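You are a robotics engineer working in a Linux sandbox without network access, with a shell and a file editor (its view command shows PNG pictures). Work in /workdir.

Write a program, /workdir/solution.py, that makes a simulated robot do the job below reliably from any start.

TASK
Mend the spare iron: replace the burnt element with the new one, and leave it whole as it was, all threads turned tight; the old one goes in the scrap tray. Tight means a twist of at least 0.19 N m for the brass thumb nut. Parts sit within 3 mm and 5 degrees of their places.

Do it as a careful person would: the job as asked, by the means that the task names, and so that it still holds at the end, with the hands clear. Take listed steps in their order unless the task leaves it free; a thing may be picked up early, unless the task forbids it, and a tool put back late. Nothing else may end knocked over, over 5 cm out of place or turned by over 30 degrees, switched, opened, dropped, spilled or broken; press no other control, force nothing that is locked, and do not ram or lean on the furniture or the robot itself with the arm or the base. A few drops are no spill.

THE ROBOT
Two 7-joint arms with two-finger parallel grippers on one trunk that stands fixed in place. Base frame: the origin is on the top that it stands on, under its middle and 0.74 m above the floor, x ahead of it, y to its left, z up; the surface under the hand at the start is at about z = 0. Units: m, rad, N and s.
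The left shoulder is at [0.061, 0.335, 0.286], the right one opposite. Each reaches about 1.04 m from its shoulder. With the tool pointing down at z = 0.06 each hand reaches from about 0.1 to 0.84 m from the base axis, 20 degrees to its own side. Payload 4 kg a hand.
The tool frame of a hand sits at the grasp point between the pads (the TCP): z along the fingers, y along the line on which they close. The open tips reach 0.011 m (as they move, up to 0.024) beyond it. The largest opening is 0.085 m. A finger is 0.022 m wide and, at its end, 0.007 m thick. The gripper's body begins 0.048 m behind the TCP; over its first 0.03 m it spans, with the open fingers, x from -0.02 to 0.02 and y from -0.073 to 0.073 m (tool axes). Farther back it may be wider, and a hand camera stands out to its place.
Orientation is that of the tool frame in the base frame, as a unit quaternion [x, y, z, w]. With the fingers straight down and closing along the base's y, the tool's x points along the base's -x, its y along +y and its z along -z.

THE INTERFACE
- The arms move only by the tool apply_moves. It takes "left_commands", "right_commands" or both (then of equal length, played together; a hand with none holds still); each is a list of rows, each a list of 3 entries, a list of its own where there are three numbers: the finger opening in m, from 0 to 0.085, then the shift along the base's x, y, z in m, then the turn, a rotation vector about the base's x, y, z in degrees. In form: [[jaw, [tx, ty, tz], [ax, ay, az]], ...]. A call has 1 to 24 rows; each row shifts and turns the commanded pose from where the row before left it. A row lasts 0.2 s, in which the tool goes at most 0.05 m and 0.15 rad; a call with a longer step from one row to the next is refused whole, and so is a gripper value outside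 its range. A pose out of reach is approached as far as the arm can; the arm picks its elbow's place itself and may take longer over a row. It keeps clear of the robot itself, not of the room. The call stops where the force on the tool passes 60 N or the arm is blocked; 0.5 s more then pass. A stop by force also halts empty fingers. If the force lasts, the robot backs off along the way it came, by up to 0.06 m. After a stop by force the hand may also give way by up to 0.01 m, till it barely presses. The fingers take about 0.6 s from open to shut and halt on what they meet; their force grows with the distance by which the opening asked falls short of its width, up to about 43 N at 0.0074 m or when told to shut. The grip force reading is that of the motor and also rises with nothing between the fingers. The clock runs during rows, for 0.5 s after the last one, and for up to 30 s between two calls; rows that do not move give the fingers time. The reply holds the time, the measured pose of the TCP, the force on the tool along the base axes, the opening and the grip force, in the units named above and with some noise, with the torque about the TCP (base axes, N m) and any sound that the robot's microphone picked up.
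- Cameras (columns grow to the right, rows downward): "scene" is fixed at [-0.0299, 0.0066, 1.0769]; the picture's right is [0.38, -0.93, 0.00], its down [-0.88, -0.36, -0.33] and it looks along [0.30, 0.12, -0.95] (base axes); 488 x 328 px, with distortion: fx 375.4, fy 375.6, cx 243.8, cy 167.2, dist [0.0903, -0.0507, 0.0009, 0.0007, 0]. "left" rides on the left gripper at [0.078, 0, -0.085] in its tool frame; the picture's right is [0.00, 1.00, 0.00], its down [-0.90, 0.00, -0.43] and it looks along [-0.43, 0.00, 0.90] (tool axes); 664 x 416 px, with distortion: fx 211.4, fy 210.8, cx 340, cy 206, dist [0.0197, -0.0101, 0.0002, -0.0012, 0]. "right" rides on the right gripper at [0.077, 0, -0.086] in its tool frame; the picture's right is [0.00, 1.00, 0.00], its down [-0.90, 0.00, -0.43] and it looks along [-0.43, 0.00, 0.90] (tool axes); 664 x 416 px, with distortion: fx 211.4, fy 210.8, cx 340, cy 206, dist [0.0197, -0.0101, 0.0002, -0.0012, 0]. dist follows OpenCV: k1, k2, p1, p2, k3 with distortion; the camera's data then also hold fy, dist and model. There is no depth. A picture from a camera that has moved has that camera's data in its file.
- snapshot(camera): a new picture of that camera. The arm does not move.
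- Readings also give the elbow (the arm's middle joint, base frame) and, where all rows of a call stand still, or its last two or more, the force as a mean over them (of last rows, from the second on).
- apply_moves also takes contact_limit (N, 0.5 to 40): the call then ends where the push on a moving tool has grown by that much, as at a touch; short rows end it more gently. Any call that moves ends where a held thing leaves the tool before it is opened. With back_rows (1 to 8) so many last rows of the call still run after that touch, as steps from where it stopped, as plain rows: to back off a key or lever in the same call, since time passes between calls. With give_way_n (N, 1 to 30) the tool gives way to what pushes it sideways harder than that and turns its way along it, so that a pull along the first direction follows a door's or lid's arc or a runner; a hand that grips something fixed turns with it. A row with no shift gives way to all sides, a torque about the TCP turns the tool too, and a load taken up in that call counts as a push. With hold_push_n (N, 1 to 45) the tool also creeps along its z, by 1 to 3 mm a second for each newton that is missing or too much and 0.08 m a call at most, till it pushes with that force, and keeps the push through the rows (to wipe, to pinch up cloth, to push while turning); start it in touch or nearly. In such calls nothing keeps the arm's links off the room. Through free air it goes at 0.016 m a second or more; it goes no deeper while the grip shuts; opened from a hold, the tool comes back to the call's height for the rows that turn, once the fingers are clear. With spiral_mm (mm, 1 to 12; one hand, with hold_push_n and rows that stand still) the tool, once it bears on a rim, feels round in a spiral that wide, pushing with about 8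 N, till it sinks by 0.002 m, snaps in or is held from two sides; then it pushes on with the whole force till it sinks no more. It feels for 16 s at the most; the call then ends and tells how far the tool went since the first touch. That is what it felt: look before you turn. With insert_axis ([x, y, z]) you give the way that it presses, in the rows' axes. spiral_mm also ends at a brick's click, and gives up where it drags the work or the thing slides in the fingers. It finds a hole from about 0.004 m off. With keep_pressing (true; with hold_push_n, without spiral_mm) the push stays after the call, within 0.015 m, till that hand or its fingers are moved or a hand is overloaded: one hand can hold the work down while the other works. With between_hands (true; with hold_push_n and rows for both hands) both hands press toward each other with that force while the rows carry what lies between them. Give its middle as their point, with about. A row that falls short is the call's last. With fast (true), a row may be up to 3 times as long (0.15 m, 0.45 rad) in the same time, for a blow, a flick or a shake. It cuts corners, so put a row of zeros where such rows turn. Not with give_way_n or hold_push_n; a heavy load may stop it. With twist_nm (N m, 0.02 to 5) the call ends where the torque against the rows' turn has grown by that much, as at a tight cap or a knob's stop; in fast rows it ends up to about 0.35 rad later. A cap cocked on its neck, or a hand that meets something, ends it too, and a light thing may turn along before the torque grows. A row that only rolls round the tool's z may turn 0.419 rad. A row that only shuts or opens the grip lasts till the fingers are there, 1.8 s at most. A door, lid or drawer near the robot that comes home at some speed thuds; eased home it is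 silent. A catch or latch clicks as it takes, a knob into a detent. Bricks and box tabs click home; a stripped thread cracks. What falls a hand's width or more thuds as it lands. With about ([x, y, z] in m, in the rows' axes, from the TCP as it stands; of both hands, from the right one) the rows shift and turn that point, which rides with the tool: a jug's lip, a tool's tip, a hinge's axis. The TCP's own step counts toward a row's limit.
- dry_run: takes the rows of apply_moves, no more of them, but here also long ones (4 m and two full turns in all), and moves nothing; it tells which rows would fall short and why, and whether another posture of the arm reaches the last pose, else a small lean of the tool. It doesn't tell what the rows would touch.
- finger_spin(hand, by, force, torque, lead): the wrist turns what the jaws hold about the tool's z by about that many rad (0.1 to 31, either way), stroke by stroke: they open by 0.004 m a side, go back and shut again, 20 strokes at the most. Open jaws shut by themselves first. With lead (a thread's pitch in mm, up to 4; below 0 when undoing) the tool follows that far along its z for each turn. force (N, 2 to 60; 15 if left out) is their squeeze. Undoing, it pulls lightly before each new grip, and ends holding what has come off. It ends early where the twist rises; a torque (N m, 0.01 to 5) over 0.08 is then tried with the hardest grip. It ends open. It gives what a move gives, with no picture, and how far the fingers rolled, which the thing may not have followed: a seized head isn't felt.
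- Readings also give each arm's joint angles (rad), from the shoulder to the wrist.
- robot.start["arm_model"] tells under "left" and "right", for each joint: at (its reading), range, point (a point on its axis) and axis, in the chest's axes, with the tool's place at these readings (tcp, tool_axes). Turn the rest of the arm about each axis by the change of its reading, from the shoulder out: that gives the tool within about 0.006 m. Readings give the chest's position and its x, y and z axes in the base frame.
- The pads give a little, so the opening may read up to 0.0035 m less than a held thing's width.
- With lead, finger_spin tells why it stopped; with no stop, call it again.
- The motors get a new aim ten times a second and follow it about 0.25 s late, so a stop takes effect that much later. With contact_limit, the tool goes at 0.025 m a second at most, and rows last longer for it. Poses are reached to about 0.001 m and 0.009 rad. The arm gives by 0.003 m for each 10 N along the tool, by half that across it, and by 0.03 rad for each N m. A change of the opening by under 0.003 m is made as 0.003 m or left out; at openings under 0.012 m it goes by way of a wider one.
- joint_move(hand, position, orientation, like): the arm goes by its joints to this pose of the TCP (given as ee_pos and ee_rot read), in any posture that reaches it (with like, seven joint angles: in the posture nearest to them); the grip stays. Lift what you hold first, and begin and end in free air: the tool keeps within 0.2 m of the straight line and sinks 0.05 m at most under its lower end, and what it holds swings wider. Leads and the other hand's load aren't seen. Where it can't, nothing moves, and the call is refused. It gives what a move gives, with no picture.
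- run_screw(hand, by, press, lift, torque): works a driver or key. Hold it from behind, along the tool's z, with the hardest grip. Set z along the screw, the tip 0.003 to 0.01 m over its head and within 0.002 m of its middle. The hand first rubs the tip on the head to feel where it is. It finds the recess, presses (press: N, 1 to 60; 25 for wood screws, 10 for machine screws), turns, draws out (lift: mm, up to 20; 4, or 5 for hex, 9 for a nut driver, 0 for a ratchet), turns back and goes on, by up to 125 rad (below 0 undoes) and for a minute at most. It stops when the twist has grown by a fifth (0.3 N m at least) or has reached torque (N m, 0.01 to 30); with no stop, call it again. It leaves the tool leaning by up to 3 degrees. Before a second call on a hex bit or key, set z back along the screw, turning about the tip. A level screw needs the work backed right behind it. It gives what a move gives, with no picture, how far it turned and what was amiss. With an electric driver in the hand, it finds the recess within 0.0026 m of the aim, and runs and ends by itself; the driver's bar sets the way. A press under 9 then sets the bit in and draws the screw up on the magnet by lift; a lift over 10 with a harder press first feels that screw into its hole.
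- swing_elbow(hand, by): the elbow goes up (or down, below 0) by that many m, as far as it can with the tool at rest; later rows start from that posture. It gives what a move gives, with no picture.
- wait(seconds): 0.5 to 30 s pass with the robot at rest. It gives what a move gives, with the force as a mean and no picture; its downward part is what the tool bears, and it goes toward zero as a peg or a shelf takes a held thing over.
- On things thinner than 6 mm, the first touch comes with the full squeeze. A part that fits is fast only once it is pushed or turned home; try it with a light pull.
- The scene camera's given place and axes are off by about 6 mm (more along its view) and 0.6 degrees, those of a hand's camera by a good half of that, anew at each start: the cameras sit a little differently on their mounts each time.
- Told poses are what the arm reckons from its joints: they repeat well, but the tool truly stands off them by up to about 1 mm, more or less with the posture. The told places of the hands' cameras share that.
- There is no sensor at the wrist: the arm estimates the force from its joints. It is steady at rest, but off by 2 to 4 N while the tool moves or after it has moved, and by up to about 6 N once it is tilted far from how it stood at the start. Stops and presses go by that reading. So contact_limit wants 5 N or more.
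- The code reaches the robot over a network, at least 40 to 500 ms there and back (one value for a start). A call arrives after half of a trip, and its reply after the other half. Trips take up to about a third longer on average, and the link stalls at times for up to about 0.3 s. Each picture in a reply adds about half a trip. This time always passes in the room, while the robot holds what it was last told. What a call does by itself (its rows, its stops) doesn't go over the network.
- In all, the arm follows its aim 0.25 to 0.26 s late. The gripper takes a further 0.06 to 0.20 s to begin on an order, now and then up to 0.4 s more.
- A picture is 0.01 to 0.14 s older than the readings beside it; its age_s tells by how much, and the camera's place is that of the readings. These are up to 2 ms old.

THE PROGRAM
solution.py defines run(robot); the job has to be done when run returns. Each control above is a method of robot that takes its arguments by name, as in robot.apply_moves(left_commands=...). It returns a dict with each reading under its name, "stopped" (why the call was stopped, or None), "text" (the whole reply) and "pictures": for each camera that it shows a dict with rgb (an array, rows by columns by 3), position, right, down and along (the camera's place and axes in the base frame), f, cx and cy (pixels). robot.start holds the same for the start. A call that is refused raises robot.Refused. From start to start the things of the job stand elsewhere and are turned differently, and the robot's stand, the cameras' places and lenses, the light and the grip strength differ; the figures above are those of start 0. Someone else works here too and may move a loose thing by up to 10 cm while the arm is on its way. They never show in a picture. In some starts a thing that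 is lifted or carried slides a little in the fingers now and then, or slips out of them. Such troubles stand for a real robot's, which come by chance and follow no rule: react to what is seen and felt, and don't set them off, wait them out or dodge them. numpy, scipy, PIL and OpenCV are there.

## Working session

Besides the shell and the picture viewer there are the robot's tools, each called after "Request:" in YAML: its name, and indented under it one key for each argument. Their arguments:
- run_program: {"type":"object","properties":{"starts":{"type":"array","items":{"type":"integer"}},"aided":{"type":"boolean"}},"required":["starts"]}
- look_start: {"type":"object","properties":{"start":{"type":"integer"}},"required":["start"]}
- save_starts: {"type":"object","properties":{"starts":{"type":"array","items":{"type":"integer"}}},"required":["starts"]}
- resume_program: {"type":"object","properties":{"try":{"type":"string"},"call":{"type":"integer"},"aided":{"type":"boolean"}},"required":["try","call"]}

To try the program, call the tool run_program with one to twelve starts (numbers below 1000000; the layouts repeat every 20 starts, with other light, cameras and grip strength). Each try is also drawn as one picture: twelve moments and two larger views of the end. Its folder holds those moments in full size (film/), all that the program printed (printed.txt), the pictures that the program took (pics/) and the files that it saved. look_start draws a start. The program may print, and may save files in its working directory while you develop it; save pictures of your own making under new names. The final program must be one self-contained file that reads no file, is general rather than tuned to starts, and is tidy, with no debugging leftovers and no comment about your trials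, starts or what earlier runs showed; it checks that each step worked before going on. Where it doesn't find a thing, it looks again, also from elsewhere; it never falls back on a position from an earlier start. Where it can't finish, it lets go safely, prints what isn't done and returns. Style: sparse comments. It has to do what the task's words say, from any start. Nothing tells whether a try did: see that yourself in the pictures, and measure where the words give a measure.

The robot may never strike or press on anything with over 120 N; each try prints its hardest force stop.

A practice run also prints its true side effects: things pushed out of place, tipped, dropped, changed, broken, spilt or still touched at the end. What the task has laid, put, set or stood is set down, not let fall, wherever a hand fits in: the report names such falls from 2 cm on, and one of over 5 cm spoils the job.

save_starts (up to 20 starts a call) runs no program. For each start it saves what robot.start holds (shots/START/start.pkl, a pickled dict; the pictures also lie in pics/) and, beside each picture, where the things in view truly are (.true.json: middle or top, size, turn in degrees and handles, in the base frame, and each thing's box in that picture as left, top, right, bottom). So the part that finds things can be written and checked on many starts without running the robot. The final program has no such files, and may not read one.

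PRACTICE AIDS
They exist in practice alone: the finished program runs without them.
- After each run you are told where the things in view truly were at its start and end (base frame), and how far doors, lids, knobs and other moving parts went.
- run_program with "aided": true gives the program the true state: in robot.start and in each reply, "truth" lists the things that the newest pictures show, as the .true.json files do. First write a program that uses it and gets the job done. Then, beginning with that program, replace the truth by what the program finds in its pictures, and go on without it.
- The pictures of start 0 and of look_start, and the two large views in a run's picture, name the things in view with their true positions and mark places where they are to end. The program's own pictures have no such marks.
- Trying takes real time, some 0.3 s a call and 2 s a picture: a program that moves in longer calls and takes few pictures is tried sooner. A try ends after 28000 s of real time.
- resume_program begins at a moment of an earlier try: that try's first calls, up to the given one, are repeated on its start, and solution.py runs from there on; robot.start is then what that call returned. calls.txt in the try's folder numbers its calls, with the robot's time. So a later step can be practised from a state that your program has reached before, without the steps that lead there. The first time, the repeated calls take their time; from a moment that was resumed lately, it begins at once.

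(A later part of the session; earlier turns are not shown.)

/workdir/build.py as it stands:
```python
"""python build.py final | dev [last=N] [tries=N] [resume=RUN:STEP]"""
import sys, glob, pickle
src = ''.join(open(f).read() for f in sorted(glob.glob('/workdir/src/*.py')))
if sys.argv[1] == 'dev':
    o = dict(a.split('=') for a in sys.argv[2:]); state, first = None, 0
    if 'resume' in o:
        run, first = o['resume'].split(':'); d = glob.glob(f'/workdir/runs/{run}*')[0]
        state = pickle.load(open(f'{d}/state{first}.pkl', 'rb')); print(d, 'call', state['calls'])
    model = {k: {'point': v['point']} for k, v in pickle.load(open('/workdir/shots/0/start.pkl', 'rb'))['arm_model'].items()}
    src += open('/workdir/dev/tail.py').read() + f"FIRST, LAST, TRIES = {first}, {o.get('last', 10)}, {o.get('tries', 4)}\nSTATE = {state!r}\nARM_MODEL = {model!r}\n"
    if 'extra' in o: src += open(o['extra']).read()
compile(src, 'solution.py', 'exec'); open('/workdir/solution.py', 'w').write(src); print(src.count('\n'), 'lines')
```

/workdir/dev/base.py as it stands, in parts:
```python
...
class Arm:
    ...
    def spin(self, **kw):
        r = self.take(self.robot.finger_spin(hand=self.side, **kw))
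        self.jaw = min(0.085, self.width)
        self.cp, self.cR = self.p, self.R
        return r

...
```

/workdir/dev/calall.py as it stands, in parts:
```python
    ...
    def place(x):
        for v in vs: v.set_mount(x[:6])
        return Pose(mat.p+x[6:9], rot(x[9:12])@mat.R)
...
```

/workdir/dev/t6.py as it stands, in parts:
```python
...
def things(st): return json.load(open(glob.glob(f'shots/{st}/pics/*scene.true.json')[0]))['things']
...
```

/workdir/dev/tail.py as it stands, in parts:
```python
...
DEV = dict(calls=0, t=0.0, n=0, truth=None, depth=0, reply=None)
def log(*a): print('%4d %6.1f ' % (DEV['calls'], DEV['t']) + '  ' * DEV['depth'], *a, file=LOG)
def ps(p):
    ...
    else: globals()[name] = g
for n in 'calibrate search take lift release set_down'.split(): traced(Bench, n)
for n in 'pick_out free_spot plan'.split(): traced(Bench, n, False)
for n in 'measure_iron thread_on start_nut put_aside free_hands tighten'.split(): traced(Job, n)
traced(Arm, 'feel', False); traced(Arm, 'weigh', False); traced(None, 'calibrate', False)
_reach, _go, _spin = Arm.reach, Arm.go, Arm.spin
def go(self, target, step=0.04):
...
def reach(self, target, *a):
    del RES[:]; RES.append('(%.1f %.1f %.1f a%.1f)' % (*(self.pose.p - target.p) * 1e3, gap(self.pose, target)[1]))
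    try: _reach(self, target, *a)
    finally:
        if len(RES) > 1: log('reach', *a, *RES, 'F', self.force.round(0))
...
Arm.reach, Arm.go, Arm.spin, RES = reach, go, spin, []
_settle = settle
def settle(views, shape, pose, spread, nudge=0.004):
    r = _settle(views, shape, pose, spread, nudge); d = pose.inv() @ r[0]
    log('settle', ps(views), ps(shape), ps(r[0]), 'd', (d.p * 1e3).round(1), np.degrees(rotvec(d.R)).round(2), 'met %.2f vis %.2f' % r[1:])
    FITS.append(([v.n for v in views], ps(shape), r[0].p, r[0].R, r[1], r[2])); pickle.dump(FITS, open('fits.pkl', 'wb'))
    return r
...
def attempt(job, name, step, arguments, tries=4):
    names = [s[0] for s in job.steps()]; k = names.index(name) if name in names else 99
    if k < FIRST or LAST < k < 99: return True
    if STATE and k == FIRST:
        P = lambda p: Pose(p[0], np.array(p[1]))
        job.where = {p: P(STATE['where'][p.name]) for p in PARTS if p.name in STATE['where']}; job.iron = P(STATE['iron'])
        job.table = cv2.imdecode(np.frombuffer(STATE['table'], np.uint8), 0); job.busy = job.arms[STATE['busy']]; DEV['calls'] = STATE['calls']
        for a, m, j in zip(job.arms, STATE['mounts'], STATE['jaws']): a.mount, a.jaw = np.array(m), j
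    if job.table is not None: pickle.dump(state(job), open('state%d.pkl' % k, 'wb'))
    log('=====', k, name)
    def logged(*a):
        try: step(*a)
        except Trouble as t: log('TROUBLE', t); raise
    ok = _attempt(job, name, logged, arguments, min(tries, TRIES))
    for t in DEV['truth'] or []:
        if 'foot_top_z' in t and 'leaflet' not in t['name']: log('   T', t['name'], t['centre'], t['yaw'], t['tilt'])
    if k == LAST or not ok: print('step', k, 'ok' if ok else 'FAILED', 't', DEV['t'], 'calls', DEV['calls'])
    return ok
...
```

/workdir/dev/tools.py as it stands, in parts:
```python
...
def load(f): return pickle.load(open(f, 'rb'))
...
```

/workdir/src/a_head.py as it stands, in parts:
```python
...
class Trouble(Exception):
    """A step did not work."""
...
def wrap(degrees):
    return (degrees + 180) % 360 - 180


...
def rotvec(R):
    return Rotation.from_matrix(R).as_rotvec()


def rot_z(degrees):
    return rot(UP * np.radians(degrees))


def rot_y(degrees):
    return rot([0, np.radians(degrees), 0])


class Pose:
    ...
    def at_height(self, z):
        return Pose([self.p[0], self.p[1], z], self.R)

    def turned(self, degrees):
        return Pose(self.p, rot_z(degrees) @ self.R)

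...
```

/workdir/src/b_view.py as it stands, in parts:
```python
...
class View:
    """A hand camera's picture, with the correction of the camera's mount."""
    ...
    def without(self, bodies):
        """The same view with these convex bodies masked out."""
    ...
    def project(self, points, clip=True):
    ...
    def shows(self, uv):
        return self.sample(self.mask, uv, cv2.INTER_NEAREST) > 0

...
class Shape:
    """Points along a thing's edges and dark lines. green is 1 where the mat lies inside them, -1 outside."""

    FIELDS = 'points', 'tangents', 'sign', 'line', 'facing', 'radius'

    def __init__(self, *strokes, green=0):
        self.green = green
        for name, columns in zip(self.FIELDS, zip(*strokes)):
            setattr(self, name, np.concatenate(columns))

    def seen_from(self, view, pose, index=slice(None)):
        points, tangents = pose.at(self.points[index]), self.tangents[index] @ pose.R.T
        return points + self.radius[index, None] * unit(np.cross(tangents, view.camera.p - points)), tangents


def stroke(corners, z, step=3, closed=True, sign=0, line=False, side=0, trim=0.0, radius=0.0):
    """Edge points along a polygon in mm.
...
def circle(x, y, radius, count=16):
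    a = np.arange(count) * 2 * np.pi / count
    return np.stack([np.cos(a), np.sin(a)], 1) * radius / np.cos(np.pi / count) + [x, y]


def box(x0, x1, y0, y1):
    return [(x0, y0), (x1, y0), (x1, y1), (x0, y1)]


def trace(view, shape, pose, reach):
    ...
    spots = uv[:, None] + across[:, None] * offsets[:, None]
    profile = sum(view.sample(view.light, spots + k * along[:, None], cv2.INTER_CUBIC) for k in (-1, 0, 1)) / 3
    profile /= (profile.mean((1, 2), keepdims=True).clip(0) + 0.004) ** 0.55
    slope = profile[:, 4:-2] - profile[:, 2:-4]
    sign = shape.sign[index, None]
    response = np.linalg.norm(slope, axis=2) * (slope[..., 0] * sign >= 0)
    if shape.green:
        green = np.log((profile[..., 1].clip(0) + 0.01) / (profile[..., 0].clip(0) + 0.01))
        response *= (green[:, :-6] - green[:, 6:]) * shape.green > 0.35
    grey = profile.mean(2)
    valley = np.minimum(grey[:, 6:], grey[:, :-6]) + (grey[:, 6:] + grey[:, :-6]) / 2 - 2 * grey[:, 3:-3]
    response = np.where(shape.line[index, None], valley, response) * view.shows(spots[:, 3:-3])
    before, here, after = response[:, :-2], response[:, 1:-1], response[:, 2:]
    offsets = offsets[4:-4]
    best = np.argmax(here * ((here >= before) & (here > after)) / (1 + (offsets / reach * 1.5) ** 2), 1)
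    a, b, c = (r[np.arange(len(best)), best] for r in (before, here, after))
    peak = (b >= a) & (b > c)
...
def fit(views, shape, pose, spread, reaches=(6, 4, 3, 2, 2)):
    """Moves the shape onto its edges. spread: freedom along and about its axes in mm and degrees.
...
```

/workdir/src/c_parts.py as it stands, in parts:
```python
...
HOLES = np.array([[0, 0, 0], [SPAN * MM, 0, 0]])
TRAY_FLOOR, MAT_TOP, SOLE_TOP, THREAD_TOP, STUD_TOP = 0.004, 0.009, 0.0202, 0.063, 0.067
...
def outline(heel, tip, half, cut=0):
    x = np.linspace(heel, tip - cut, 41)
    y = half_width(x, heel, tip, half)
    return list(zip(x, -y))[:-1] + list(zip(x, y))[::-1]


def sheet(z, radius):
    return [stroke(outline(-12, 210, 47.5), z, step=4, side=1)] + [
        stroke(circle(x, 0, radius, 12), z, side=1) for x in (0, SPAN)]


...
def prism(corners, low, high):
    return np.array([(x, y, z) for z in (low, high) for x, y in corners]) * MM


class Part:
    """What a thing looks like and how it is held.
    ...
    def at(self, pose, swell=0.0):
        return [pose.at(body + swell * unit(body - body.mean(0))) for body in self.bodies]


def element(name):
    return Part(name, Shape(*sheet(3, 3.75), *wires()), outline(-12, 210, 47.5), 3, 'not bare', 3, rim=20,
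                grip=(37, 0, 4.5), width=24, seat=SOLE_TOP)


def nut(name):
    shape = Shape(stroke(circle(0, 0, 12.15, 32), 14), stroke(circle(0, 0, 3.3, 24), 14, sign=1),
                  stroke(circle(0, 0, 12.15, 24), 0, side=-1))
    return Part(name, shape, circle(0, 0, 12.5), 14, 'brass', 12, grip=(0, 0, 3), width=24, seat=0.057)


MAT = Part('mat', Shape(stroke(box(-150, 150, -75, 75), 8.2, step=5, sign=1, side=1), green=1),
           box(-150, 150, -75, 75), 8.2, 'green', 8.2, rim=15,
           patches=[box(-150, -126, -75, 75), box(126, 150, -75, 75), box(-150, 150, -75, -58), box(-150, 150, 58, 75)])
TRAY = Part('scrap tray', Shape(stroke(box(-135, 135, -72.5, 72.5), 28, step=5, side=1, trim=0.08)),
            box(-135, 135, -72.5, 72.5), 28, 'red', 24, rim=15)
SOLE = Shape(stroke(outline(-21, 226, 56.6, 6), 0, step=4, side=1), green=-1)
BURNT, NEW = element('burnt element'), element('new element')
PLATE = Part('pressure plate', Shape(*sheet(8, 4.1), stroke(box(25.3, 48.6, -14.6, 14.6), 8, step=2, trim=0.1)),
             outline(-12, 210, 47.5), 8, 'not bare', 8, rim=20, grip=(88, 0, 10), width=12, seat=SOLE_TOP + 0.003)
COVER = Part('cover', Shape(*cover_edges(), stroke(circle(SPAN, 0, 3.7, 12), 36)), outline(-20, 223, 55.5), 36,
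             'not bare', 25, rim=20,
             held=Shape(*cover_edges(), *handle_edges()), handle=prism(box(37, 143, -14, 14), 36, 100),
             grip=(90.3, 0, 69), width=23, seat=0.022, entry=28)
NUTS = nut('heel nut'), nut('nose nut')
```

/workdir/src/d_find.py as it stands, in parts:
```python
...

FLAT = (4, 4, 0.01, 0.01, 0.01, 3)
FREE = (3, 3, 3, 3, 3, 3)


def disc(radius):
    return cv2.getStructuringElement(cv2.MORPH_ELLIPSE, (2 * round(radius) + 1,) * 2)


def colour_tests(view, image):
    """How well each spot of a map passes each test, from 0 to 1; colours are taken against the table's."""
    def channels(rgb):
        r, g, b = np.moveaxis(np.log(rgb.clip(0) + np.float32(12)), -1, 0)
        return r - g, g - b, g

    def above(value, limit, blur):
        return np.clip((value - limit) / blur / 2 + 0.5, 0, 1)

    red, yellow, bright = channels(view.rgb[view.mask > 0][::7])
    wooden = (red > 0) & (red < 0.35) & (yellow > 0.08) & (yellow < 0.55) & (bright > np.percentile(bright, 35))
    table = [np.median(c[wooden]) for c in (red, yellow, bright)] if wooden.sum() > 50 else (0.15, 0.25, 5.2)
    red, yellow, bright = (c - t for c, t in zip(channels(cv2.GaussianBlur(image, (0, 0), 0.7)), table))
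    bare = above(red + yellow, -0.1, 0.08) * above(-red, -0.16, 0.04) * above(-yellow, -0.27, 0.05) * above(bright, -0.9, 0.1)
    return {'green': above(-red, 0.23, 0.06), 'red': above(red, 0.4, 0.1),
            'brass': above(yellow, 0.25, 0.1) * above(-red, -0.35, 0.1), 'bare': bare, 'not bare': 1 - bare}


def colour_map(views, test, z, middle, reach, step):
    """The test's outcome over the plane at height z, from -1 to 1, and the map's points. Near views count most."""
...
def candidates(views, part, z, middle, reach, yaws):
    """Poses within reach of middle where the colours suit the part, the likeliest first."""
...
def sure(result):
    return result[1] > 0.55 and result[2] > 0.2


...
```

```bash
cd /workdir && python - <<'E'
import re
def sub(f, a, b, n=1):
    s = open(f).read(); assert s.count(a) >= 1, (f, a); open(f, 'w').write(s.replace(a, b) if n == 0 else s.replace(a, b, n))
C='src/c_parts.py'
sub(C, "grip=(0, 0, 3), width=24, seat=0.057)", "grip=(0, 0, 6), width=24, seat=0.057)")
sub(C, "SOLE = Shape(stroke(outline(-21, 226, 56.6, 6), 0, step=4, side=1), green=-1)\n",
"""SOLE = Shape(stroke(outline(-20.5, 227.4, 56.9, 6)[1:-1], 0, step=4, closed=False, side=1),
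             stroke([(-20.5, 45), (-20.5, -45)], 0, step=4, closed=False, side=1))
SOLE_BODY = prism(outline(-20.5, 227.4, 56.9), 0, 47)
BLOCK = Shape(stroke([(30, -12), (46.3, -12), (46.3, 12), (30, 12)], 22, step=2, closed=False, trim=0.1),
              *(stroke(circle(37.6, y, 2.1, 12), 23.5, sign=1) for y in (-6, 6)))
""")
sub(C, """PLATE = Part('pressure plate', Shape(*sheet(8, 4.1), stroke(box(25.3, 48.6, -14.6, 14.6), 8, step=2, trim=0.1)),
             outline(-12, 210, 47.5), 8, 'not bare', 8, rim=20, grip=(88, 0, 10), width=12, seat=SOLE_TOP + 0.003)""",
"""PLATE = Part('pressure plate', Shape(*sheet(8, 4.1), stroke([(25.3, 14), (25.3, -14)], 8, step=2, closed=False)),
             outline(-12, 210, 47.5), 8, 'not bare', 8, rim=20, handle=prism(box(62, 114, -6, 6), 8, 26),
             grip=(88, 0, 12), width=12, seat=SOLE_TOP + 0.003)""")
sub(C, """'not bare', 3, rim=20,
                grip=(37, 0, 4.5), width=24, seat=SOLE_TOP)""", """'not bare', 3, rim=20,
                handle=prism(box(28, 46, -12, 12), 3, 25), grip=(37, 0, 5), width=24, seat=SOLE_TOP)""")
B='src/b_view.py'
sub(B, '''"""Points along a thing's edges and dark lines. green is 1 where the mat lies inside them, -1 outside."""''', '''"""Points along a thing's edges and dark lines. With green, only edges that are green inside count."""''')
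sub(B, "def __init__(self, *strokes, green=0):", "def __init__(self, *strokes, green=False):")
sub(B, "(green[:, :-6] - green[:, 6:]) * shape.green > 0.35", "green[:, :-6] - green[:, 6:] > 0.35")
sub(C, "green=1)", "green=True)")
D='src/d_find.py'
sub(D, """FLAT = (4, 4, 0.01, 0.01, 0.01, 3)
FREE = (3, 3, 3, 3, 3, 3)
""", """FLAT = (4, 4, 0.01, 0.01, 0.01, 3)
LEVEL = (4, 4, 1, 0.15, 0.15, 3)
UPRIGHT = (3, 3, 2, 0.01, 0.01, 0.01)
LOOSE = (6, 6, 6, 6, 6, 6)
""")
sub(D, """'brass': above(yellow, 0.25, 0.1) * above(-red, -0.35, 0.1), 'bare': bare, 'not bare': 1 - bare}""",
"""'brass': above(yellow, 0.25, 0.1) * above(-red, -0.35, 0.1), 'bare': bare, 'not bare': 1 - bare,
            'scorched': above(red, 0.01, 0.1)}""")
E
cat > src/e_arm.py <<'E'


# ---------------------------------------------------------------- the arms

DOWN = np.diag([-1.0, 1.0, -1.0])
UPPER_ARM, FOREARM, HAND, TIPS = 0.4208, 0.3143, 0.3095, 0.024
TRAVEL_HEIGHT, WIDE_OPEN = 0.18, 0.085
STILL = [0.0, 0.0, 0.0]
HAND_CORNERS = np.array([(x, side * y, z) for side in (1, -1)
                         for x, y, z in ((0, 0.03, 0.02), (0, 0.075, -0.048), (0.1, 0.02, -0.07))])


def hand_at(point, yaw, tilt=0):
    return Pose(point, rot_z(yaw) @ rot_y(tilt) @ DOWN)


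def grip_on(part, turn=0, tilt=0):
    """The hand's pose in the part's frame. Unturned, the camera is on the heel's side; tilt leans away from it."""
    lean = np.radians(tilt)
    tips = part.grip + rot_z(turn) @ [-0.006 * np.tan(lean), 0, 0.011 * abs(np.sin(lean))]
    return hand_at(tips, turn, tilt) @ Pose([0, 0, -TIPS])


def azimuth(v):
    return np.degrees(np.arctan2(v[1], v[0]))


def gap(a, b):
    """The distance and the angle between two poses."""
    return np.linalg.norm(a.p - b.p), np.degrees(np.linalg.norm(rotvec(a.R @ b.R.T)))


def near(a, b, distance, angle):
    return all(np.less(gap(a, b), (distance, angle)))


def between(a, b, share):
    return Pose(a.p + (b.p - a.p) * share, rot(rotvec(b.R @ a.R.T) * share) @ a.R)


def line(a, b, step=0.04):
    distance, angle = gap(a, b)
    count = int(max(distance / step, angle / 7.5)) + 1
    return [between(a, b, s) for s in np.arange(1, count + 1) / count]


def within_reach(wrist):
    """A place of the wrist, from the shoulder, that is easy to reach and near this one."""
    radius = np.hypot(*wrist[:2])
    least = np.sqrt(max(0.27 ** 2, 0.37 ** 2 - (wrist[2] - UPPER_ARM) ** 2))
    most = np.sqrt(max(0.68 ** 2 - wrist[2] ** 2, 0.16))
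    return np.array([*wrist[:2] * np.clip(radius, least, most) / radius, wrist[2]])


class Arm:
    """One arm. pose is where the hand is measured to be, aim where it was told to go."""

    def __init__(self, robot, side):
        self.robot, self.side = robot, side
        self.sign = 1 if side == 'left' else -1
        points = np.array(robot.start['arm_model'][side]['point'])
        self.shoulder = robot.start['chest position'] + np.array([*points[0, :2], points[1, 2]])
        self.mount = np.zeros(6)
        self.load, self.hold = None, None
        self.note(robot.start)
        self.aim, self.jaw = self.pose, min(self.width, WIDE_OPEN)

    def note(self, reply):
        def reading(name):
            return np.array(reply[f'{self.side}_{name}'], float)

        self.pose = Pose(reading('ee_pos'), Rotation.from_quat(reading('ee_rot')).as_matrix())
        self.width, self.joints, self.elbow = float(reading('grip_width')), reading('joint angles'), reading('elbow')
        self.force = reading('mean force' if f'{self.side}_mean force' in reply else 'wrist_force')

    def call(self, control, aim=None, **arguments):
        """Runs one of the robot's controls, which should end at the aim. Returns why it was stopped, if it was."""
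        try:
            reply = getattr(self.robot, control)(**arguments)
        except self.robot.Refused as refusal:
            raise Trouble(f'the robot refused: {refusal}') from None
        self.note(reply)
        self.aim = aim if aim and not reply['stopped'] and near(aim, self.pose, 0.0025, 2) else self.pose
        return reply['stopped']

    def wrist(self, pose):
        return pose.p - HAND * pose.R[:, 2] - self.shoulder

    def roll(self, pose):
        """How far the hand is rolled from the middle of its range."""
        return (pose.yaw - azimuth(self.wrist(pose))) % 360 - 180

    def rolled(self, point, roll):
        return hand_at(point, azimuth(point - self.shoulder) + roll - 180)

    def comfort(self, *poses):
        """1 where all the poses are easy to reach, 0 at the arm's limits."""
        worst = 1.0
        for pose in poses:
            wrist = self.wrist(pose)
            stretch, fold = np.linalg.norm(wrist), np.linalg.norm(wrist - UPPER_ARM * UP)
            worst = min(worst, (stretch - 0.24) / 0.07, (0.72 - stretch) / 0.07, (fold - 0.32) / 0.06,
                        (172 - abs(self.roll(pose))) / 25)
        return worst

    def eased(self, pose):
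        """A pose near this one that is easy to reach."""
        pose = pose.moved(within_reach(self.wrist(pose)) - self.wrist(pose))
        roll = self.roll(pose)
        return pose.turned(np.clip(roll, -165, 165) - roll)

    def posture(self, pose):
        """The joint angles for an upright hand with the elbow up."""
        wrist = self.wrist(pose)
        stretch = np.clip(np.linalg.norm(wrist), 0.2, 0.73)
        a, b = UPPER_ARM, FOREARM
        lean = np.arccos(wrist[2] / stretch) - np.arccos((a * a + stretch ** 2 - b * b) / (2 * a * stretch))
        bend = np.pi - np.arccos((a * a + b * b - stretch ** 2) / (2 * a * b))
        turn, roll = -self.sign * np.radians([azimuth(wrist), self.roll(pose)])
        return [float(q) for q in (turn, lean, 0, bend, 0, np.pi - lean - bend, roll)]

    def follow(self, path, **options):
        """Moves through the poses, one to a row. Returns why it was stopped, if it was."""
        for first in range(0, len(path), 24):
            poses = [self.aim] + path[first:first + 24]
            shifts = np.diff(np.round([pose.p - self.aim.p for pose in poses], 4), axis=0).round(4)
            turns = [np.degrees(rotvec(b.R @ a.R.T)).round(3) for a, b in zip(poses, poses[1:])]
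            rows = [[self.jaw, shift.tolist(), turn.tolist()] for shift, turn in zip(shifts, turns)]
            stopped = self.call('apply_moves', poses[-1], **{f'{self.side}_commands': rows}, **options)
            if stopped:
                return stopped
            if shifts.any() or np.any(turns):
                self.aim = between(self.aim, self.pose, 0.2)
            if not near(self.aim, poses[-1], 0.012, 2):
                return 'it fell short'
        return None

    def glide(self, path):
        stopped = self.follow(path)
        if stopped:
            self.check_load()
            raise Trouble(f'the {self.side} arm was stopped: {stopped}')

    def go(self, target, step=0.04):
        for _ in range(3):
            self.glide(line(self.aim, target, step))
            if near(self.pose, target, 0.0025, 2):
                return
        raise Trouble(f'the {self.side} arm falls short of {target.p.round(3)}')

    def feel(self, target, limit=8):
        """Goes to the target unless it touches something twice at the same place. Returns how far it fell short."""
        last = None
        for _ in range(5):
            start, way = self.aim, target.p - self.aim.p
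            if not self.follow(line(start, target, 0.004), contact_limit=limit):
                return 0.0
            self.check_load()
            self.aim = between(start, target, np.clip((self.pose.p - start.p) @ way / (way @ way), 0, 1))
            short = np.linalg.norm(target.p - self.aim.p)
            if short < 0.002 or last is not None and abs(short - last) < 0.0015:
                break
            last = short
            self.rise(-0.003 * np.sign(way[2]))
        return short

    def rise(self, height, step=0.02):
        self.glide(line(self.aim, self.aim.moved(height * UP), step))

    def spin(self, degrees):
        count = int(abs(degrees) / 23) + 1
        self.glide([self.aim.turned(degrees * (k + 1) / count) for k in range(count)])

    def route(self, target, height, turning, bulge):
        """A way round the shoulder at this height. The hand rolls in the stretch of it that turning names."""
        first, last = self.wrist(self.aim), self.wrist(target)
        roll = self.roll(self.aim)
        rolls = roll + 360 * round((-self.sign * np.degrees(self.joints[6]) - roll) / 360), self.roll(target)
        leans = [end.turned(-end.yaw) for end in (self.aim, target)]
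        count = max(np.linalg.norm(last - first) / 0.033, abs(rolls[1] - rolls[0]) / (turning[1] - turning[0]) / 6.5)
        path = []
        for s in np.linspace(0, 1, int(count) + 2):
            lean = between(*leans, s).R
            wrist = first + (last - first) * s - [4 * bulge * s * (1 - s), 0, 0]
            wrist[2] = max(wrist[2], height - HAND * lean[2, 2] - self.shoulder[2])
            wrist = within_reach(wrist)
            R = rot_z(azimuth(wrist) + np.interp(s, turning, rolls) - 180) @ lean
            path.append(Pose(self.shoulder + wrist + HAND * R[:, 2], R))
        return path

    def raise_elbow(self):
        lean = self.posture(self.pose)[1]
        low = self.shoulder[2] + UPPER_ARM * np.cos(lean) - self.elbow[2]
        if self.joints[1] < 0 < lean and not self.load:
            self.unfold(self.pose)
        elif low > 0.015:
            self.call('swing_elbow', hand=self.side, by=float(low))

    def unfold(self, target):
        try:
            self.call('joint_move', hand=self.side, position=target.p.tolist(), like=self.posture(target),
                      orientation=Rotation.from_matrix(target.R).as_quat().tolist())
        except Trouble:
            self.go(self.eased(target.at_height(self.pose.p[2])))

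    def grip(self, jaw):
        if jaw != self.jaw:
            self.jaw = float(jaw)
            self.follow([self.aim])

    def weigh(self):
        self.follow([self.aim] * 3)
        return self.force[2]

    def check_load(self):
        if self.load and self.width < self.load.width - 0.008:
            raise Trouble(f'the {self.load.name} slipped out of the fingers')

    def look(self):
        picture = self.robot.snapshot(camera=self.side)['pictures'][self.side]
        return View(picture, self.pose, self.width, self.mount)
E
cat > src/f_bench.py <<'E'


# ---------------------------------------------------------------- the bench

LOOKOUTS = [(0.35, 0.33), (0.35, -0.33), (0.33, 0.1), (0.33, -0.1), (0.26, -0.6), (0.26, 0.6)]
MAP_MIDDLE, MAP_REACH, MAP_STEP = np.array([0.3, 0.0, 0.0]), 0.7, 0.002
TURNINGS = (0, 1), (0, 0.5), (0.5, 1), (0, 0.25), (0.75, 1)


def cell(points):
    """The rows and columns of points in the table's map."""
    index = ((np.asarray(points)[..., :2] - MAP_MIDDLE[:2] + MAP_REACH) / MAP_STEP).round().astype(int)
    index = index.clip(0, round(2 * MAP_REACH / MAP_STEP))
    return index[..., 1], index[..., 0]


def paint(image, points, value):
    cv2.fillConvexPoly(image, cv2.convexHull(np.stack(cell(points)[::-1], 1).astype(np.int32)), value)


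def distances(image):
    return cv2.distanceTransform(image.astype(np.uint8), cv2.DIST_L2, 5) * MAP_STEP


def apart(part, a, b):
    """The farthest that a point of the part lies between two poses."""
    if part in NUTS:
        return np.linalg.norm(a.p - b.p)
    return np.linalg.norm(a.at(part.footprint) - b.at(part.footprint), axis=1).max()


class Bench:
    """Knows where things are, and moves them."""

    def __init__(self, robot):
        self.arms = [Arm(robot, 'left'), Arm(robot, 'right')]
        self.busy = None
        self.where = {}
        self.iron = None
        self.table = np.ones((cell([9, 9])[0] + 1,) * 2, np.uint8)

    def use(self, arm):
        other, self.busy = self.busy, arm
        if other not in (None, arm):
            self.travel(other, hand_at([0.26, other.sign * 0.66, 0.21], other.sign * 60 - 180))
        return arm

    def heights(self, held):
        """A map of how high things stand. What is neither table nor known is taken to rise steeply."""
        image = np.minimum(0.3, 3 * distances(1 - self.table))
        image[:, :cell(MAP_MIDDLE + 0.1)[1]] = 0
        bodies = [body for part, pose in self.where.items() if part is not held for body in part.at(pose)]
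        bodies += [base * [1, 1, 0] + prism(circle(0, 0, 60), 0, 400) for base in [UP] + [a.shoulder for a in self.arms]]
        if self.iron:
            bodies.append(self.iron.at(SOLE_BODY))
        for body in sorted(bodies, key=lambda body: body[:, 2].max()):
            paint(image, body, body[:, 2].max())
        return image

    def travel(self, arm, target):
        """Takes the hand and its load over everything to the target; a load stays as low as is safe."""
        if near(arm.aim.at_height(0), target.at_height(0), 0.02, 20):
            return arm.go(target)
        corners, levels = HAND_CORNERS, [TRAVEL_HEIGHT]
        if arm.load:
            rim = arm.load.footprint[::3]
            corners = np.vstack([corners, arm.hold.at(rim), arm.hold.at(rim * [1, 0, 0])])
            levels = max(-(corners @ end.R[2]).min() for end in (arm.aim, target)) + np.array([0.085, 0.12, 0.15])
        heights = cv2.dilate(self.heights(arm.load), disc(0.02 / MAP_STEP))
        best = np.inf, None
        for bulge, turning, level in itertools.product((0, 0.06, -0.06), TURNINGS, levels):
            path = arm.route(target, level, turning, bulge)
            points = np.array([pose.at(corners) for pose in path])
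            depth = (heights[cell(points)] + 0.012 - points[..., 2]).clip(0).max(1)
            cost = depth.max() + depth.mean()
            if cost < best[0] - 0.002:
                best = cost, path
            if cost < 0.002:
                break
        path = [arm.aim] + best[1]
        arm.glide([pose for a, b in zip(path, path[1:]) for pose in line(a, b)])
        arm.raise_elbow()
        if not near(arm.pose, target, 0.002, 1.5):
            arm.go(target)

    def lookouts(self, point):
        """Views of the table from over a point, then from one place after another."""
        for x, y in [point[:2], *sorted(LOOKOUTS, key=lambda spot: np.hypot(*(point[:2] - spot)))]:
            arm = self.use(min(self.arms, key=lambda arm: abs(y - arm.shoulder[1]) - 0.3 * (arm is self.busy)))
            arm.grip(WIDE_OPEN)
            self.travel(arm, arm.eased(hand_at([np.clip(x, 0.2, 0.36), y, 0.2], 180)))
            yield arm.look()

    def survey(self):
        views = {}
        for arm in self.arms:
            arm.unfold(hand_at([0.38, arm.sign * 0.35, 0.25], 180))
            views[arm] = [arm.look()]
        self.busy = self.arms[0]
        seen = [view for own in views.values() for view in own]
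        more = self.lookouts(MAP_MIDDLE)
        while not (found := candidates(seen, MAT, 0, MAP_MIDDLE, 0.35, range(0, 180, 4))):
            seen.append(next(more, None))
            if seen[-1] is None:
                raise Trouble('the mat is nowhere to be seen')
        self.where = {MAT: found[0][0]}
        for arm in self.arms[::-1]:
            self.calibrate(self.use(arm), views[arm])
        self.iron = self.iron_on(self.where[MAT], views[self.busy][1:], COVER.shape, COVER.seat)
        if self.iron is None:
            raise Trouble('the iron is not on its mat')
        for part in (BURNT, PLATE, COVER, *NUTS):
            self.where[part] = self.home(part)
        seen = [view for own in views.values() for view in own]
        for part in (TRAY, NEW):
            if not self.pick_out(part, seen):
                self.search(part)
        self.map_table(seen)

    def calibrate(self, arm, views):
        for _ in range(3):
            mat = self.where[MAT]
            for shift, yaw, tilt in (((0, -0.02, 0.18), -90, 0), ((0.05, 0, 0.19), 180, 20), ((0, 0.03, 0.18), 95, 0)):
                self.travel(arm, arm.eased(hand_at(mat.p + shift, yaw, tilt)))
                views.append(arm.look())
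            found = candidates(views[-3:], MAT, 0, mat.p, 0.15, range(0, 180, 2))
            if found:
                mount, self.where[MAT], met = calibrate(views, found[0][0])
                if met > 120:
                    arm.mount = mount
                    return
            del views[1:]
        raise Trouble(f'the {arm.side} camera does not make out the mat')

    @staticmethod
    def iron_on(mat, views, shape, z):
        best = max((settle(views, shape, mat @ Pose([0, 0, 0], yaw=yaw) @ Pose([-0.103, 0, z]), FLAT) for yaw in (0, 180)),
                   key=lambda result: result[1])
        return best[0].level(SOLE_TOP) if best[1] > 0.45 else None

    def find_iron(self):
        shape, z = (COVER.shape, COVER.seat) if self.on_iron(COVER) else (SOLE, SOLE_TOP)
        for view in self.lookouts(self.where[MAT].p):
            result = settle([view], shape, self.iron.at_height(z), FLAT)
            if sure(result):
                return self.move_iron(result[0])
            for mat, _ in candidates([view], MAT, 0, self.where[MAT].p, 0.2, range(0, 180, 2))[:1]:
                iron = self.iron_on(settle([view], MAT.shape, mat, FLAT)[0], [view], shape, z)
                if iron:
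                    return self.move_iron(iron)
        raise Trouble('the iron is nowhere to be seen')

    def move_iron(self, pose):
        """Brings the iron's pose up to date, and with it that of all that is on it."""
        pose = pose.level(SOLE_TOP)
        for part in [part for part in self.where if part is MAT or part is not TRAY and self.on_iron(part)]:
            self.where[part] = pose @ self.iron.inv() @ self.where[part]
        self.iron = pose

    def home(self, part):
        """The part's place on the iron."""
        hole = HOLES[NUTS.index(part)] if part in NUTS else HOLES[0]
        return (self.iron @ Pose(hole)).at_height(part.seat)

    def on_iron(self, part):
        return apart(part, self.where[part], self.home(part)) < 0.012

    def hide(self, views, parts):
        bodies = [body for part in parts for body in part.at(self.where[part], 0.008)]
        return [view.without(bodies) for view in views]

    def map_table(self, views):
        """Marks where the table is, bare or under the known things."""
        bare = colour_map(self.hide(views, self.where), 'bare', 0, MAP_MIDDLE, MAP_REACH, MAP_STEP)[0]
        table = (bare > 0.1).astype(np.uint8)
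        for part, pose in self.where.items():
            paint(table, part.at(pose, 0.015)[0], 1)
        table = cv2.morphologyEx(cv2.medianBlur(table, 5), cv2.MORPH_OPEN, disc(0.015 / MAP_STEP))
        regions = cv2.connectedComponents(table)[1]
        self.table = (regions == regions[cell(self.where[MAT].p)]).astype(np.uint8)

    def pick_out(self, part, views):
        """Looks for the part all over these views."""
        def clarity(view):
            points = pose.at(part.shape.points)
            return view.shows(view.project(points)).mean() ** 2 / np.linalg.norm(points.mean(0) - view.camera.p)

        others = [other for other in self.where if other is not part and (part not in NUTS or other in NUTS)]
        yaws = [0] if part in NUTS else range(0, 180 if part is TRAY else 360, 4)
        results = []
        for pose, score in candidates(self.hide(views, others), part, 0, MAP_MIDDLE, 0.6, yaws):
            view = max(views, key=clarity)
            result = settle([view], part.shape, pose, FLAT)
            if score > 0.35 and sure(result) and result[2] > 0.35 and not self.mistaken(part, result[0], view):
                results.append((score + result[1], result[0]))
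                if score + result[1] > 1.4:
                    break
        if results:
            self.where[part] = max(results, key=lambda result: result[0])[1]
        return bool(results)

    @staticmethod
    def mistaken(part, pose, view):
        """Whether what lies there has the colour of the other element."""
        if part not in (BURNT, NEW):
            return False
        scorched = colour_map([view], 'scorched', pose.p[2], pose.at(part.middle), 0.025, 0.002)[0].mean()
        return scorched < -0.5 if part is BURNT else scorched > 0.5

    def search(self, part):
        views = []
        for view in self.lookouts(self.where[part].at(part.middle) if part in self.where else MAP_MIDDLE):
            views.append(view)
            if self.pick_out(part, views):
                return
        raise Trouble(f'the {part.name} is nowhere to be seen')

    def free_spot(self, part, arm, grip, wish):
        """The place nearest to the wish where the part and the hand have room."""
        heights = self.heights(part)
        low, tall = (distances((heights < limit) & (self.table > 0)) for limit in (0.001, 0.05))
        ticks = np.arange(-0.4, 0.4, 0.005)
        shifts = np.array([(x, y, 0) for x in ticks for y in ticks])
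        shifts = shifts[np.argsort(np.linalg.norm(shifts, axis=1))]
        hand = wish @ grip
        room = low[cell(wish.at(np.vstack([part.footprint[::2], part.footprint[::2] / 2])) + shifts[:, None])].min(1)
        room = (room > 0.015) & (low[cell(hand.p + shifts)] > 0.04) & (tall[cell(hand.p + shifts)] > 0.06)
        room &= tall[cell(hand.at([0.085, 0, -0.085]) + shifts)] > 0.04
        for shift in shifts[room]:
            if arm.comfort(hand.moved(shift), hand.moved(shift + 0.06 * UP)) > 0.4:
                return wish.moved(shift)
        raise Trouble(f'there is no room for the {part.name}')

    def plan(self, part, targets, turns=(0,), tilts=(0,)):
        """The arm, grip and target that make the easiest way from where the part lies."""
        def merit(option):
            arm, turn, tilt, target = option
            ends = [pose @ grip_on(part, turn, tilt) for pose in (self.where[part], target)]
            comfort = arm.comfort(*ends, *(end.moved(0.055 * UP) for end in ends))
            return (min(comfort, 0.5) + 0.1 * comfort - 0.012 * abs(tilt) - 0.02 * bool(turn) + 0.03 * (arm is self.busy)
                    - (comfort < 0.05))

        best = max(itertools.product(self.arms, turns, tilts, targets), key=merit)
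        return (best[0], grip_on(part, *best[1:3]), best[3]) if merit(best) > -0.7 else None

    def refit(self, part, views):
        """Brings the part's pose up to date. Returns how far it has moved, or None if it is not there."""
        before = self.where[part]
        result = settle(views, part.shape, before, FLAT if part in NUTS else LEVEL)
        if result[1] < 0.7:
            loose = settle(views, part.shape, before, UPRIGHT if part in NUTS else LOOSE)
            result = loose if loose[1] > result[1] + 0.12 else result
        if not sure(result):
            return None
        self.where[part] = result[0] if result[0].tilt > 2 else result[0].level(result[0].at(part.grip * [1, 1, 0])[2])
        return apart(part, before, self.where[part])

    def take(self, arm, part, grip):
        """Grips the part. Returns False if it has turned up somewhere else instead."""
        self.use(arm).grip(part.width + 0.022)
        for height in (0.05, 0.0):
            for _ in range(3):
                target = (self.where[part] @ grip).moved(height * UP)
                if height:
                    self.travel(arm, target)
                elif arm.feel(target) > 0.003:
                    arm.rise(0.05)
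                    raise Trouble(f'something is in the way of the {part.name}')
                moved = self.refit(part, [arm.look()])
                if moved is None or moved > 0.008:
                    arm.rise(0.05 - height)
                    if moved is None:
                        self.search(part)
                    return False
                if moved < 0.004 if height else near(arm.pose, self.where[part] @ grip, 0.0015, 1):
                    break
        arm.grip(0)
        if abs(arm.width - part.width) > 0.004:
            self.release(arm, part)
            raise Trouble(f'the fingers missed the {part.name}')
        arm.load, arm.hold = part, grip.inv()
        return True

    def check_hold(self, arm):
        """Measures how the part sits in the fingers. Returns its pose."""
        arm.check_load()
        part = arm.load
        spread = (2, 2, 2, 0.5, 0.5, 0.01) if part in NUTS else (3, 2, 2, 3 if part is COVER else 0.1, 3, 1)
        result = settle([arm.look()], part.held, arm.pose @ arm.hold, spread, 0.002)
        if not sure(result):
            raise Trouble(f'the {part.name} is not where the fingers should hold it')
        arm.hold = arm.pose.inv() @ result[0]
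        self.where[part] = result[0]
        return result[0]

    def lift(self, arm):
        """Lifts the load straight up, clear of the studs."""
        part, start = arm.load, arm.aim
        covers = part is PLATE and self.on_iron(part)
        height = max(0.04, STUD_TOP + 0.015 - self.where[part].p[2]) if self.where[part].p[2] > 0.015 else 0.04
        if arm.feel(start.moved(0.015 * UP), 20) > 0.003:
            self.put_back(arm, start)
            raise Trouble(f'the {part.name} is stuck')
        if covers and self.element_clings(arm):
            self.put_back(arm, start)
            raise Trouble(f'the element clings to the {part.name}')
        arm.rise(height - 0.015, 0.008)
        self.check_hold(arm)

    def element_clings(self, arm):
        """Whether the element's block, seen through the plate's window, has come up with the plate."""
        view, plate = arm.look(), arm.pose @ arm.hold
        stayed, followed = (fit([view], BLOCK, plate.at_height(z), (1, 1, 1, 0.01, 0.01, 0.01), (4, 3, 2, 2))[1]
                            for z in (SOLE_TOP, plate.p[2] - 0.003))
        return followed > max(stayed + 0.1, 0.6)

    def put_back(self, arm, start):
        arm.feel(start)
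        self.release(arm, arm.load)

    def release(self, arm, part):
        if arm.load:
            self.where[part], arm.load = arm.pose @ arm.hold, None
        arm.grip(part.width + (0.007 if part in NUTS else 0.014))
        arm.rise(0.05)

    def carry(self, arm, target, height):
        """Brings the load to this height over the target pose and measures the hold there."""
        self.travel(arm, self.hand_for(arm, target, height))
        self.check_hold(arm)

    @staticmethod
    def hand_for(arm, target, height=0.0):
        return (target @ arm.hold.inv()).moved(height * UP)

    def set_down(self, arm, target):
        part = arm.load
        self.carry(arm, target, 0.04)
        arm.go(self.hand_for(arm, target, 0.012))
        if arm.feel(self.hand_for(arm, target, -0.001)) > 0.005:
            arm.rise(0.04)
            paint(self.table, part.at(target)[0], 0)
            raise Trouble(f'something lies where the {part.name} was to go')
        self.release(arm, part)
        self.where[part] = target
        if self.refit(part, [arm.look()]) is None:
            self.search(part)
E
cat > src/g_job.py <<'E'


# ---------------------------------------------------------------- the job

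STROKE = 270
TILTS = range(-20, 31, 5)
TRIAL_SHIFTS = [(0, 0), (0, 0), (0, 1), (0, -1), (1, 0), (-1, 0), (1, 1), (-1, -1), (1, -1), (-1, 1)]


class Job(Bench):
    def steps(self):
        return [('look over the bench', self.survey, ()),
                *((f'take the {nut.name} off', self.unscrew, (nut,)) for nut in NUTS),
                *((f'take the {part.name} off', self.take_off, (part,)) for part in (COVER, PLATE)),
                ('put the burnt element in the scrap tray', self.scrap, ()),
                *((f'fit the {part.name}', self.put_on, (part,)) for part in (NEW, PLATE, COVER)),
                *((f'screw the {nut.name} on tight', self.screw_on, (nut,)) for nut in NUTS)]

    def aside(self, part):
        """Where the part had best wait: the nuts on the mat beside the nose, the large parts behind the iron."""
        spot = {NUTS[0]: (0.228, 0.05), NUTS[1]: (0.228, -0.05), COVER: (-0.125, 0.15), PLATE: (0.135, 0.145)}
        return (self.iron @ Pose([*spot.get(part, (0.3, 0.0)), 0])).level(MAT_TOP if part in NUTS else 0)

    def fetch(self, part, targets):
        """Picks the part up in a way that suits one of the targets. Returns the arm and that target."""
        ways = ((0, 180), TILTS) if part in (BURNT, NEW) else ()
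        for _ in range(6):
            choice = self.plan(part, targets, *ways)
            direct = choice is not None
            if not direct:
                turns = (0, 90, 180, 270) if part in (BURNT, NEW) else (0, 180)
                choice = self.plan(part, [self.where[part]], turns, TILTS)
            if choice is None:
                raise Trouble(f'the {part.name} is out of reach')
            arm, grip, target = choice
            if self.take(arm, part, grip):
                self.lift(arm)
                if direct:
                    return arm, target
                self.put_aside(arm)
        raise Trouble(f'the {part.name} could not be picked up')

    def put_aside(self, arm):
        part = arm.load
        wish = self.aside(part)
        if part in NUTS:
            return self.set_down(arm, Pose(wish.p, yaw=(hand_at(wish.p, 180) @ arm.hold).yaw))
        if arm.comfort(arm.eased(self.hand_for(arm, wish))) < 0.25:
            wish = wish.turned(90)
        self.set_down(arm, self.free_spot(part, arm, arm.hold.inv(), wish.level(0)))

    def take_off(self, part):
        arm, _ = self.fetch(part, [self.aside(part)])
        self.put_aside(arm)

    @staticmethod
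    def look_past(arm):
        return arm.look().without(arm.load.at(arm.pose @ arm.hold, 0.004))

    def scrap(self):
        def places():
            return [self.where[TRAY].at_height(TRAY_FLOOR) @ Pose([0, 0, 0], yaw=yaw) @ Pose(-BURNT.middle)
                    for yaw in (0, 180)]

        if self.refit(TRAY, [next(self.lookouts(self.where[TRAY].p))]) is None:
            self.search(TRAY)
        arm, target = self.fetch(BURNT, places())
        self.travel(arm, self.hand_for(arm, target, 0.05))
        view = self.look_past(arm)
        if self.refit(TRAY, [view]) is None:
            self.travel(arm, arm.eased(arm.aim.at_height(TRAVEL_HEIGHT).moved([0.08, 0, 0])))
            if not self.pick_out(TRAY, [view, self.look_past(arm)]):
                raise Trouble('the scrap tray has gone')
        self.set_down(arm, min(places(), key=lambda place: gap(place, target)[1]))
        inside = self.where[TRAY].inv().at(self.where[BURNT].at(BURNT.footprint))
        if np.any(abs(inside).max(0) > (0.132, 0.0695, 0.01)):
            raise Trouble('the burnt element does not lie flat in the tray')

    def sight_iron(self, arm):
        """Measures the soleplate from either side, past the load."""
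        hand = self.hand_for(arm, self.iron.at_height(STUD_TOP + 0.018))
        self.travel(arm, hand)
        views = []
        for side in (-1, 1):
            arm.go(arm.eased(hand.moved(self.iron.R @ [0, side * 0.065, 0])))
            views.append(self.look_past(arm))
        arm.go(hand)
        pose, met, shown = settle(views, SOLE, self.iron, LEVEL)
        if met < 0.55 or shown < 0.12:
            raise Trouble('the soleplate is not where it was')
        self.move_iron(pose)

    def put_on(self, part):
        arm, _ = self.fetch(part, [self.home(part)])
        self.sight_iron(arm)
        self.thread_on(arm, part)
        if arm.feel(self.hand_for(arm, self.home(part), -0.001), 12) > 0.004:
            raise Trouble(f'the {part.name} does not go down')
        self.release(arm, part)
        self.where[part] = self.home(part)
        moved = self.refit(part, [arm.look()])
        if moved is None or moved > 0.003:
            raise Trouble(f'the {part.name} does not sit in its place')

    def thread_on(self, arm, part):
        """Lowers the part until both studs are in its holes."""
        tips = self.iron.at_height(STUD_TOP - part.entry)
        missed = np.array([True, True])
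        for along, across in TRIAL_SHIFTS:
            heel, nose = 0.0012 * across * missed
            target = tips @ Pose([0.0012 * along, heel, 0], yaw=np.degrees((nose - heel) / HOLES[1, 0]))
            self.check_hold(arm)
            arm.go(self.hand_for(arm, target, 0.006), 0.01)
            self.check_hold(arm)
            arm.go(self.hand_for(arm, target, 0.003))
            arm.feel(self.hand_for(arm, target, -0.008), 6)
            missed = self.check_hold(arm).at(HOLES)[:, 2] > tips.p[2] - 0.004
            if not missed.any():
                return
            arm.rise(0.016, 0.005)
        raise Trouble(f'the {part.name} does not go onto the studs')

    def nut_arm(self, *points):
        return max(self.arms, key=lambda arm: 0.05 * (arm is self.busy) + arm.comfort(
            *(arm.rolled(point + height * UP, 0) for point in points for height in (TIPS, 0.08))))

    def over_nut(self, arm, nut, roll, height=0.0):
        point = self.where[nut].p.clip([-1, -1, nut.seat], 1)
        return arm.rolled(point + (nut.grip[2] + TIPS + height) * UP, roll)

    def fit_nut(self, nut, views):
        result = settle(views, nut.shape, self.where[nut], UPRIGHT, 0.002)
        if not sure(result):
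            raise Trouble(f'the {nut.name} is not on its stud')
        self.where[nut] = result[0]
        return result[0].p[2]

    def close_in(self, arm, nut, way):
        """Brings the open fingers round a nut on its stud. Returns a view of it."""
        self.use(arm).grip(nut.width + 0.01)
        self.travel(arm, self.over_nut(arm, nut, -way * 40, 0.06))
        views = [arm.look()]
        arm.spin(-way * (STROKE / 2 - 40))
        self.fit_nut(nut, views + [arm.look()])
        arm.go(self.over_nut(arm, nut, -way * STROKE / 2, 0.02))
        if arm.feel(self.over_nut(arm, nut, -way * STROKE / 2)) > 0.003:
            arm.rise(0.05)
            raise Trouble(f'something is in the way of the {nut.name}')
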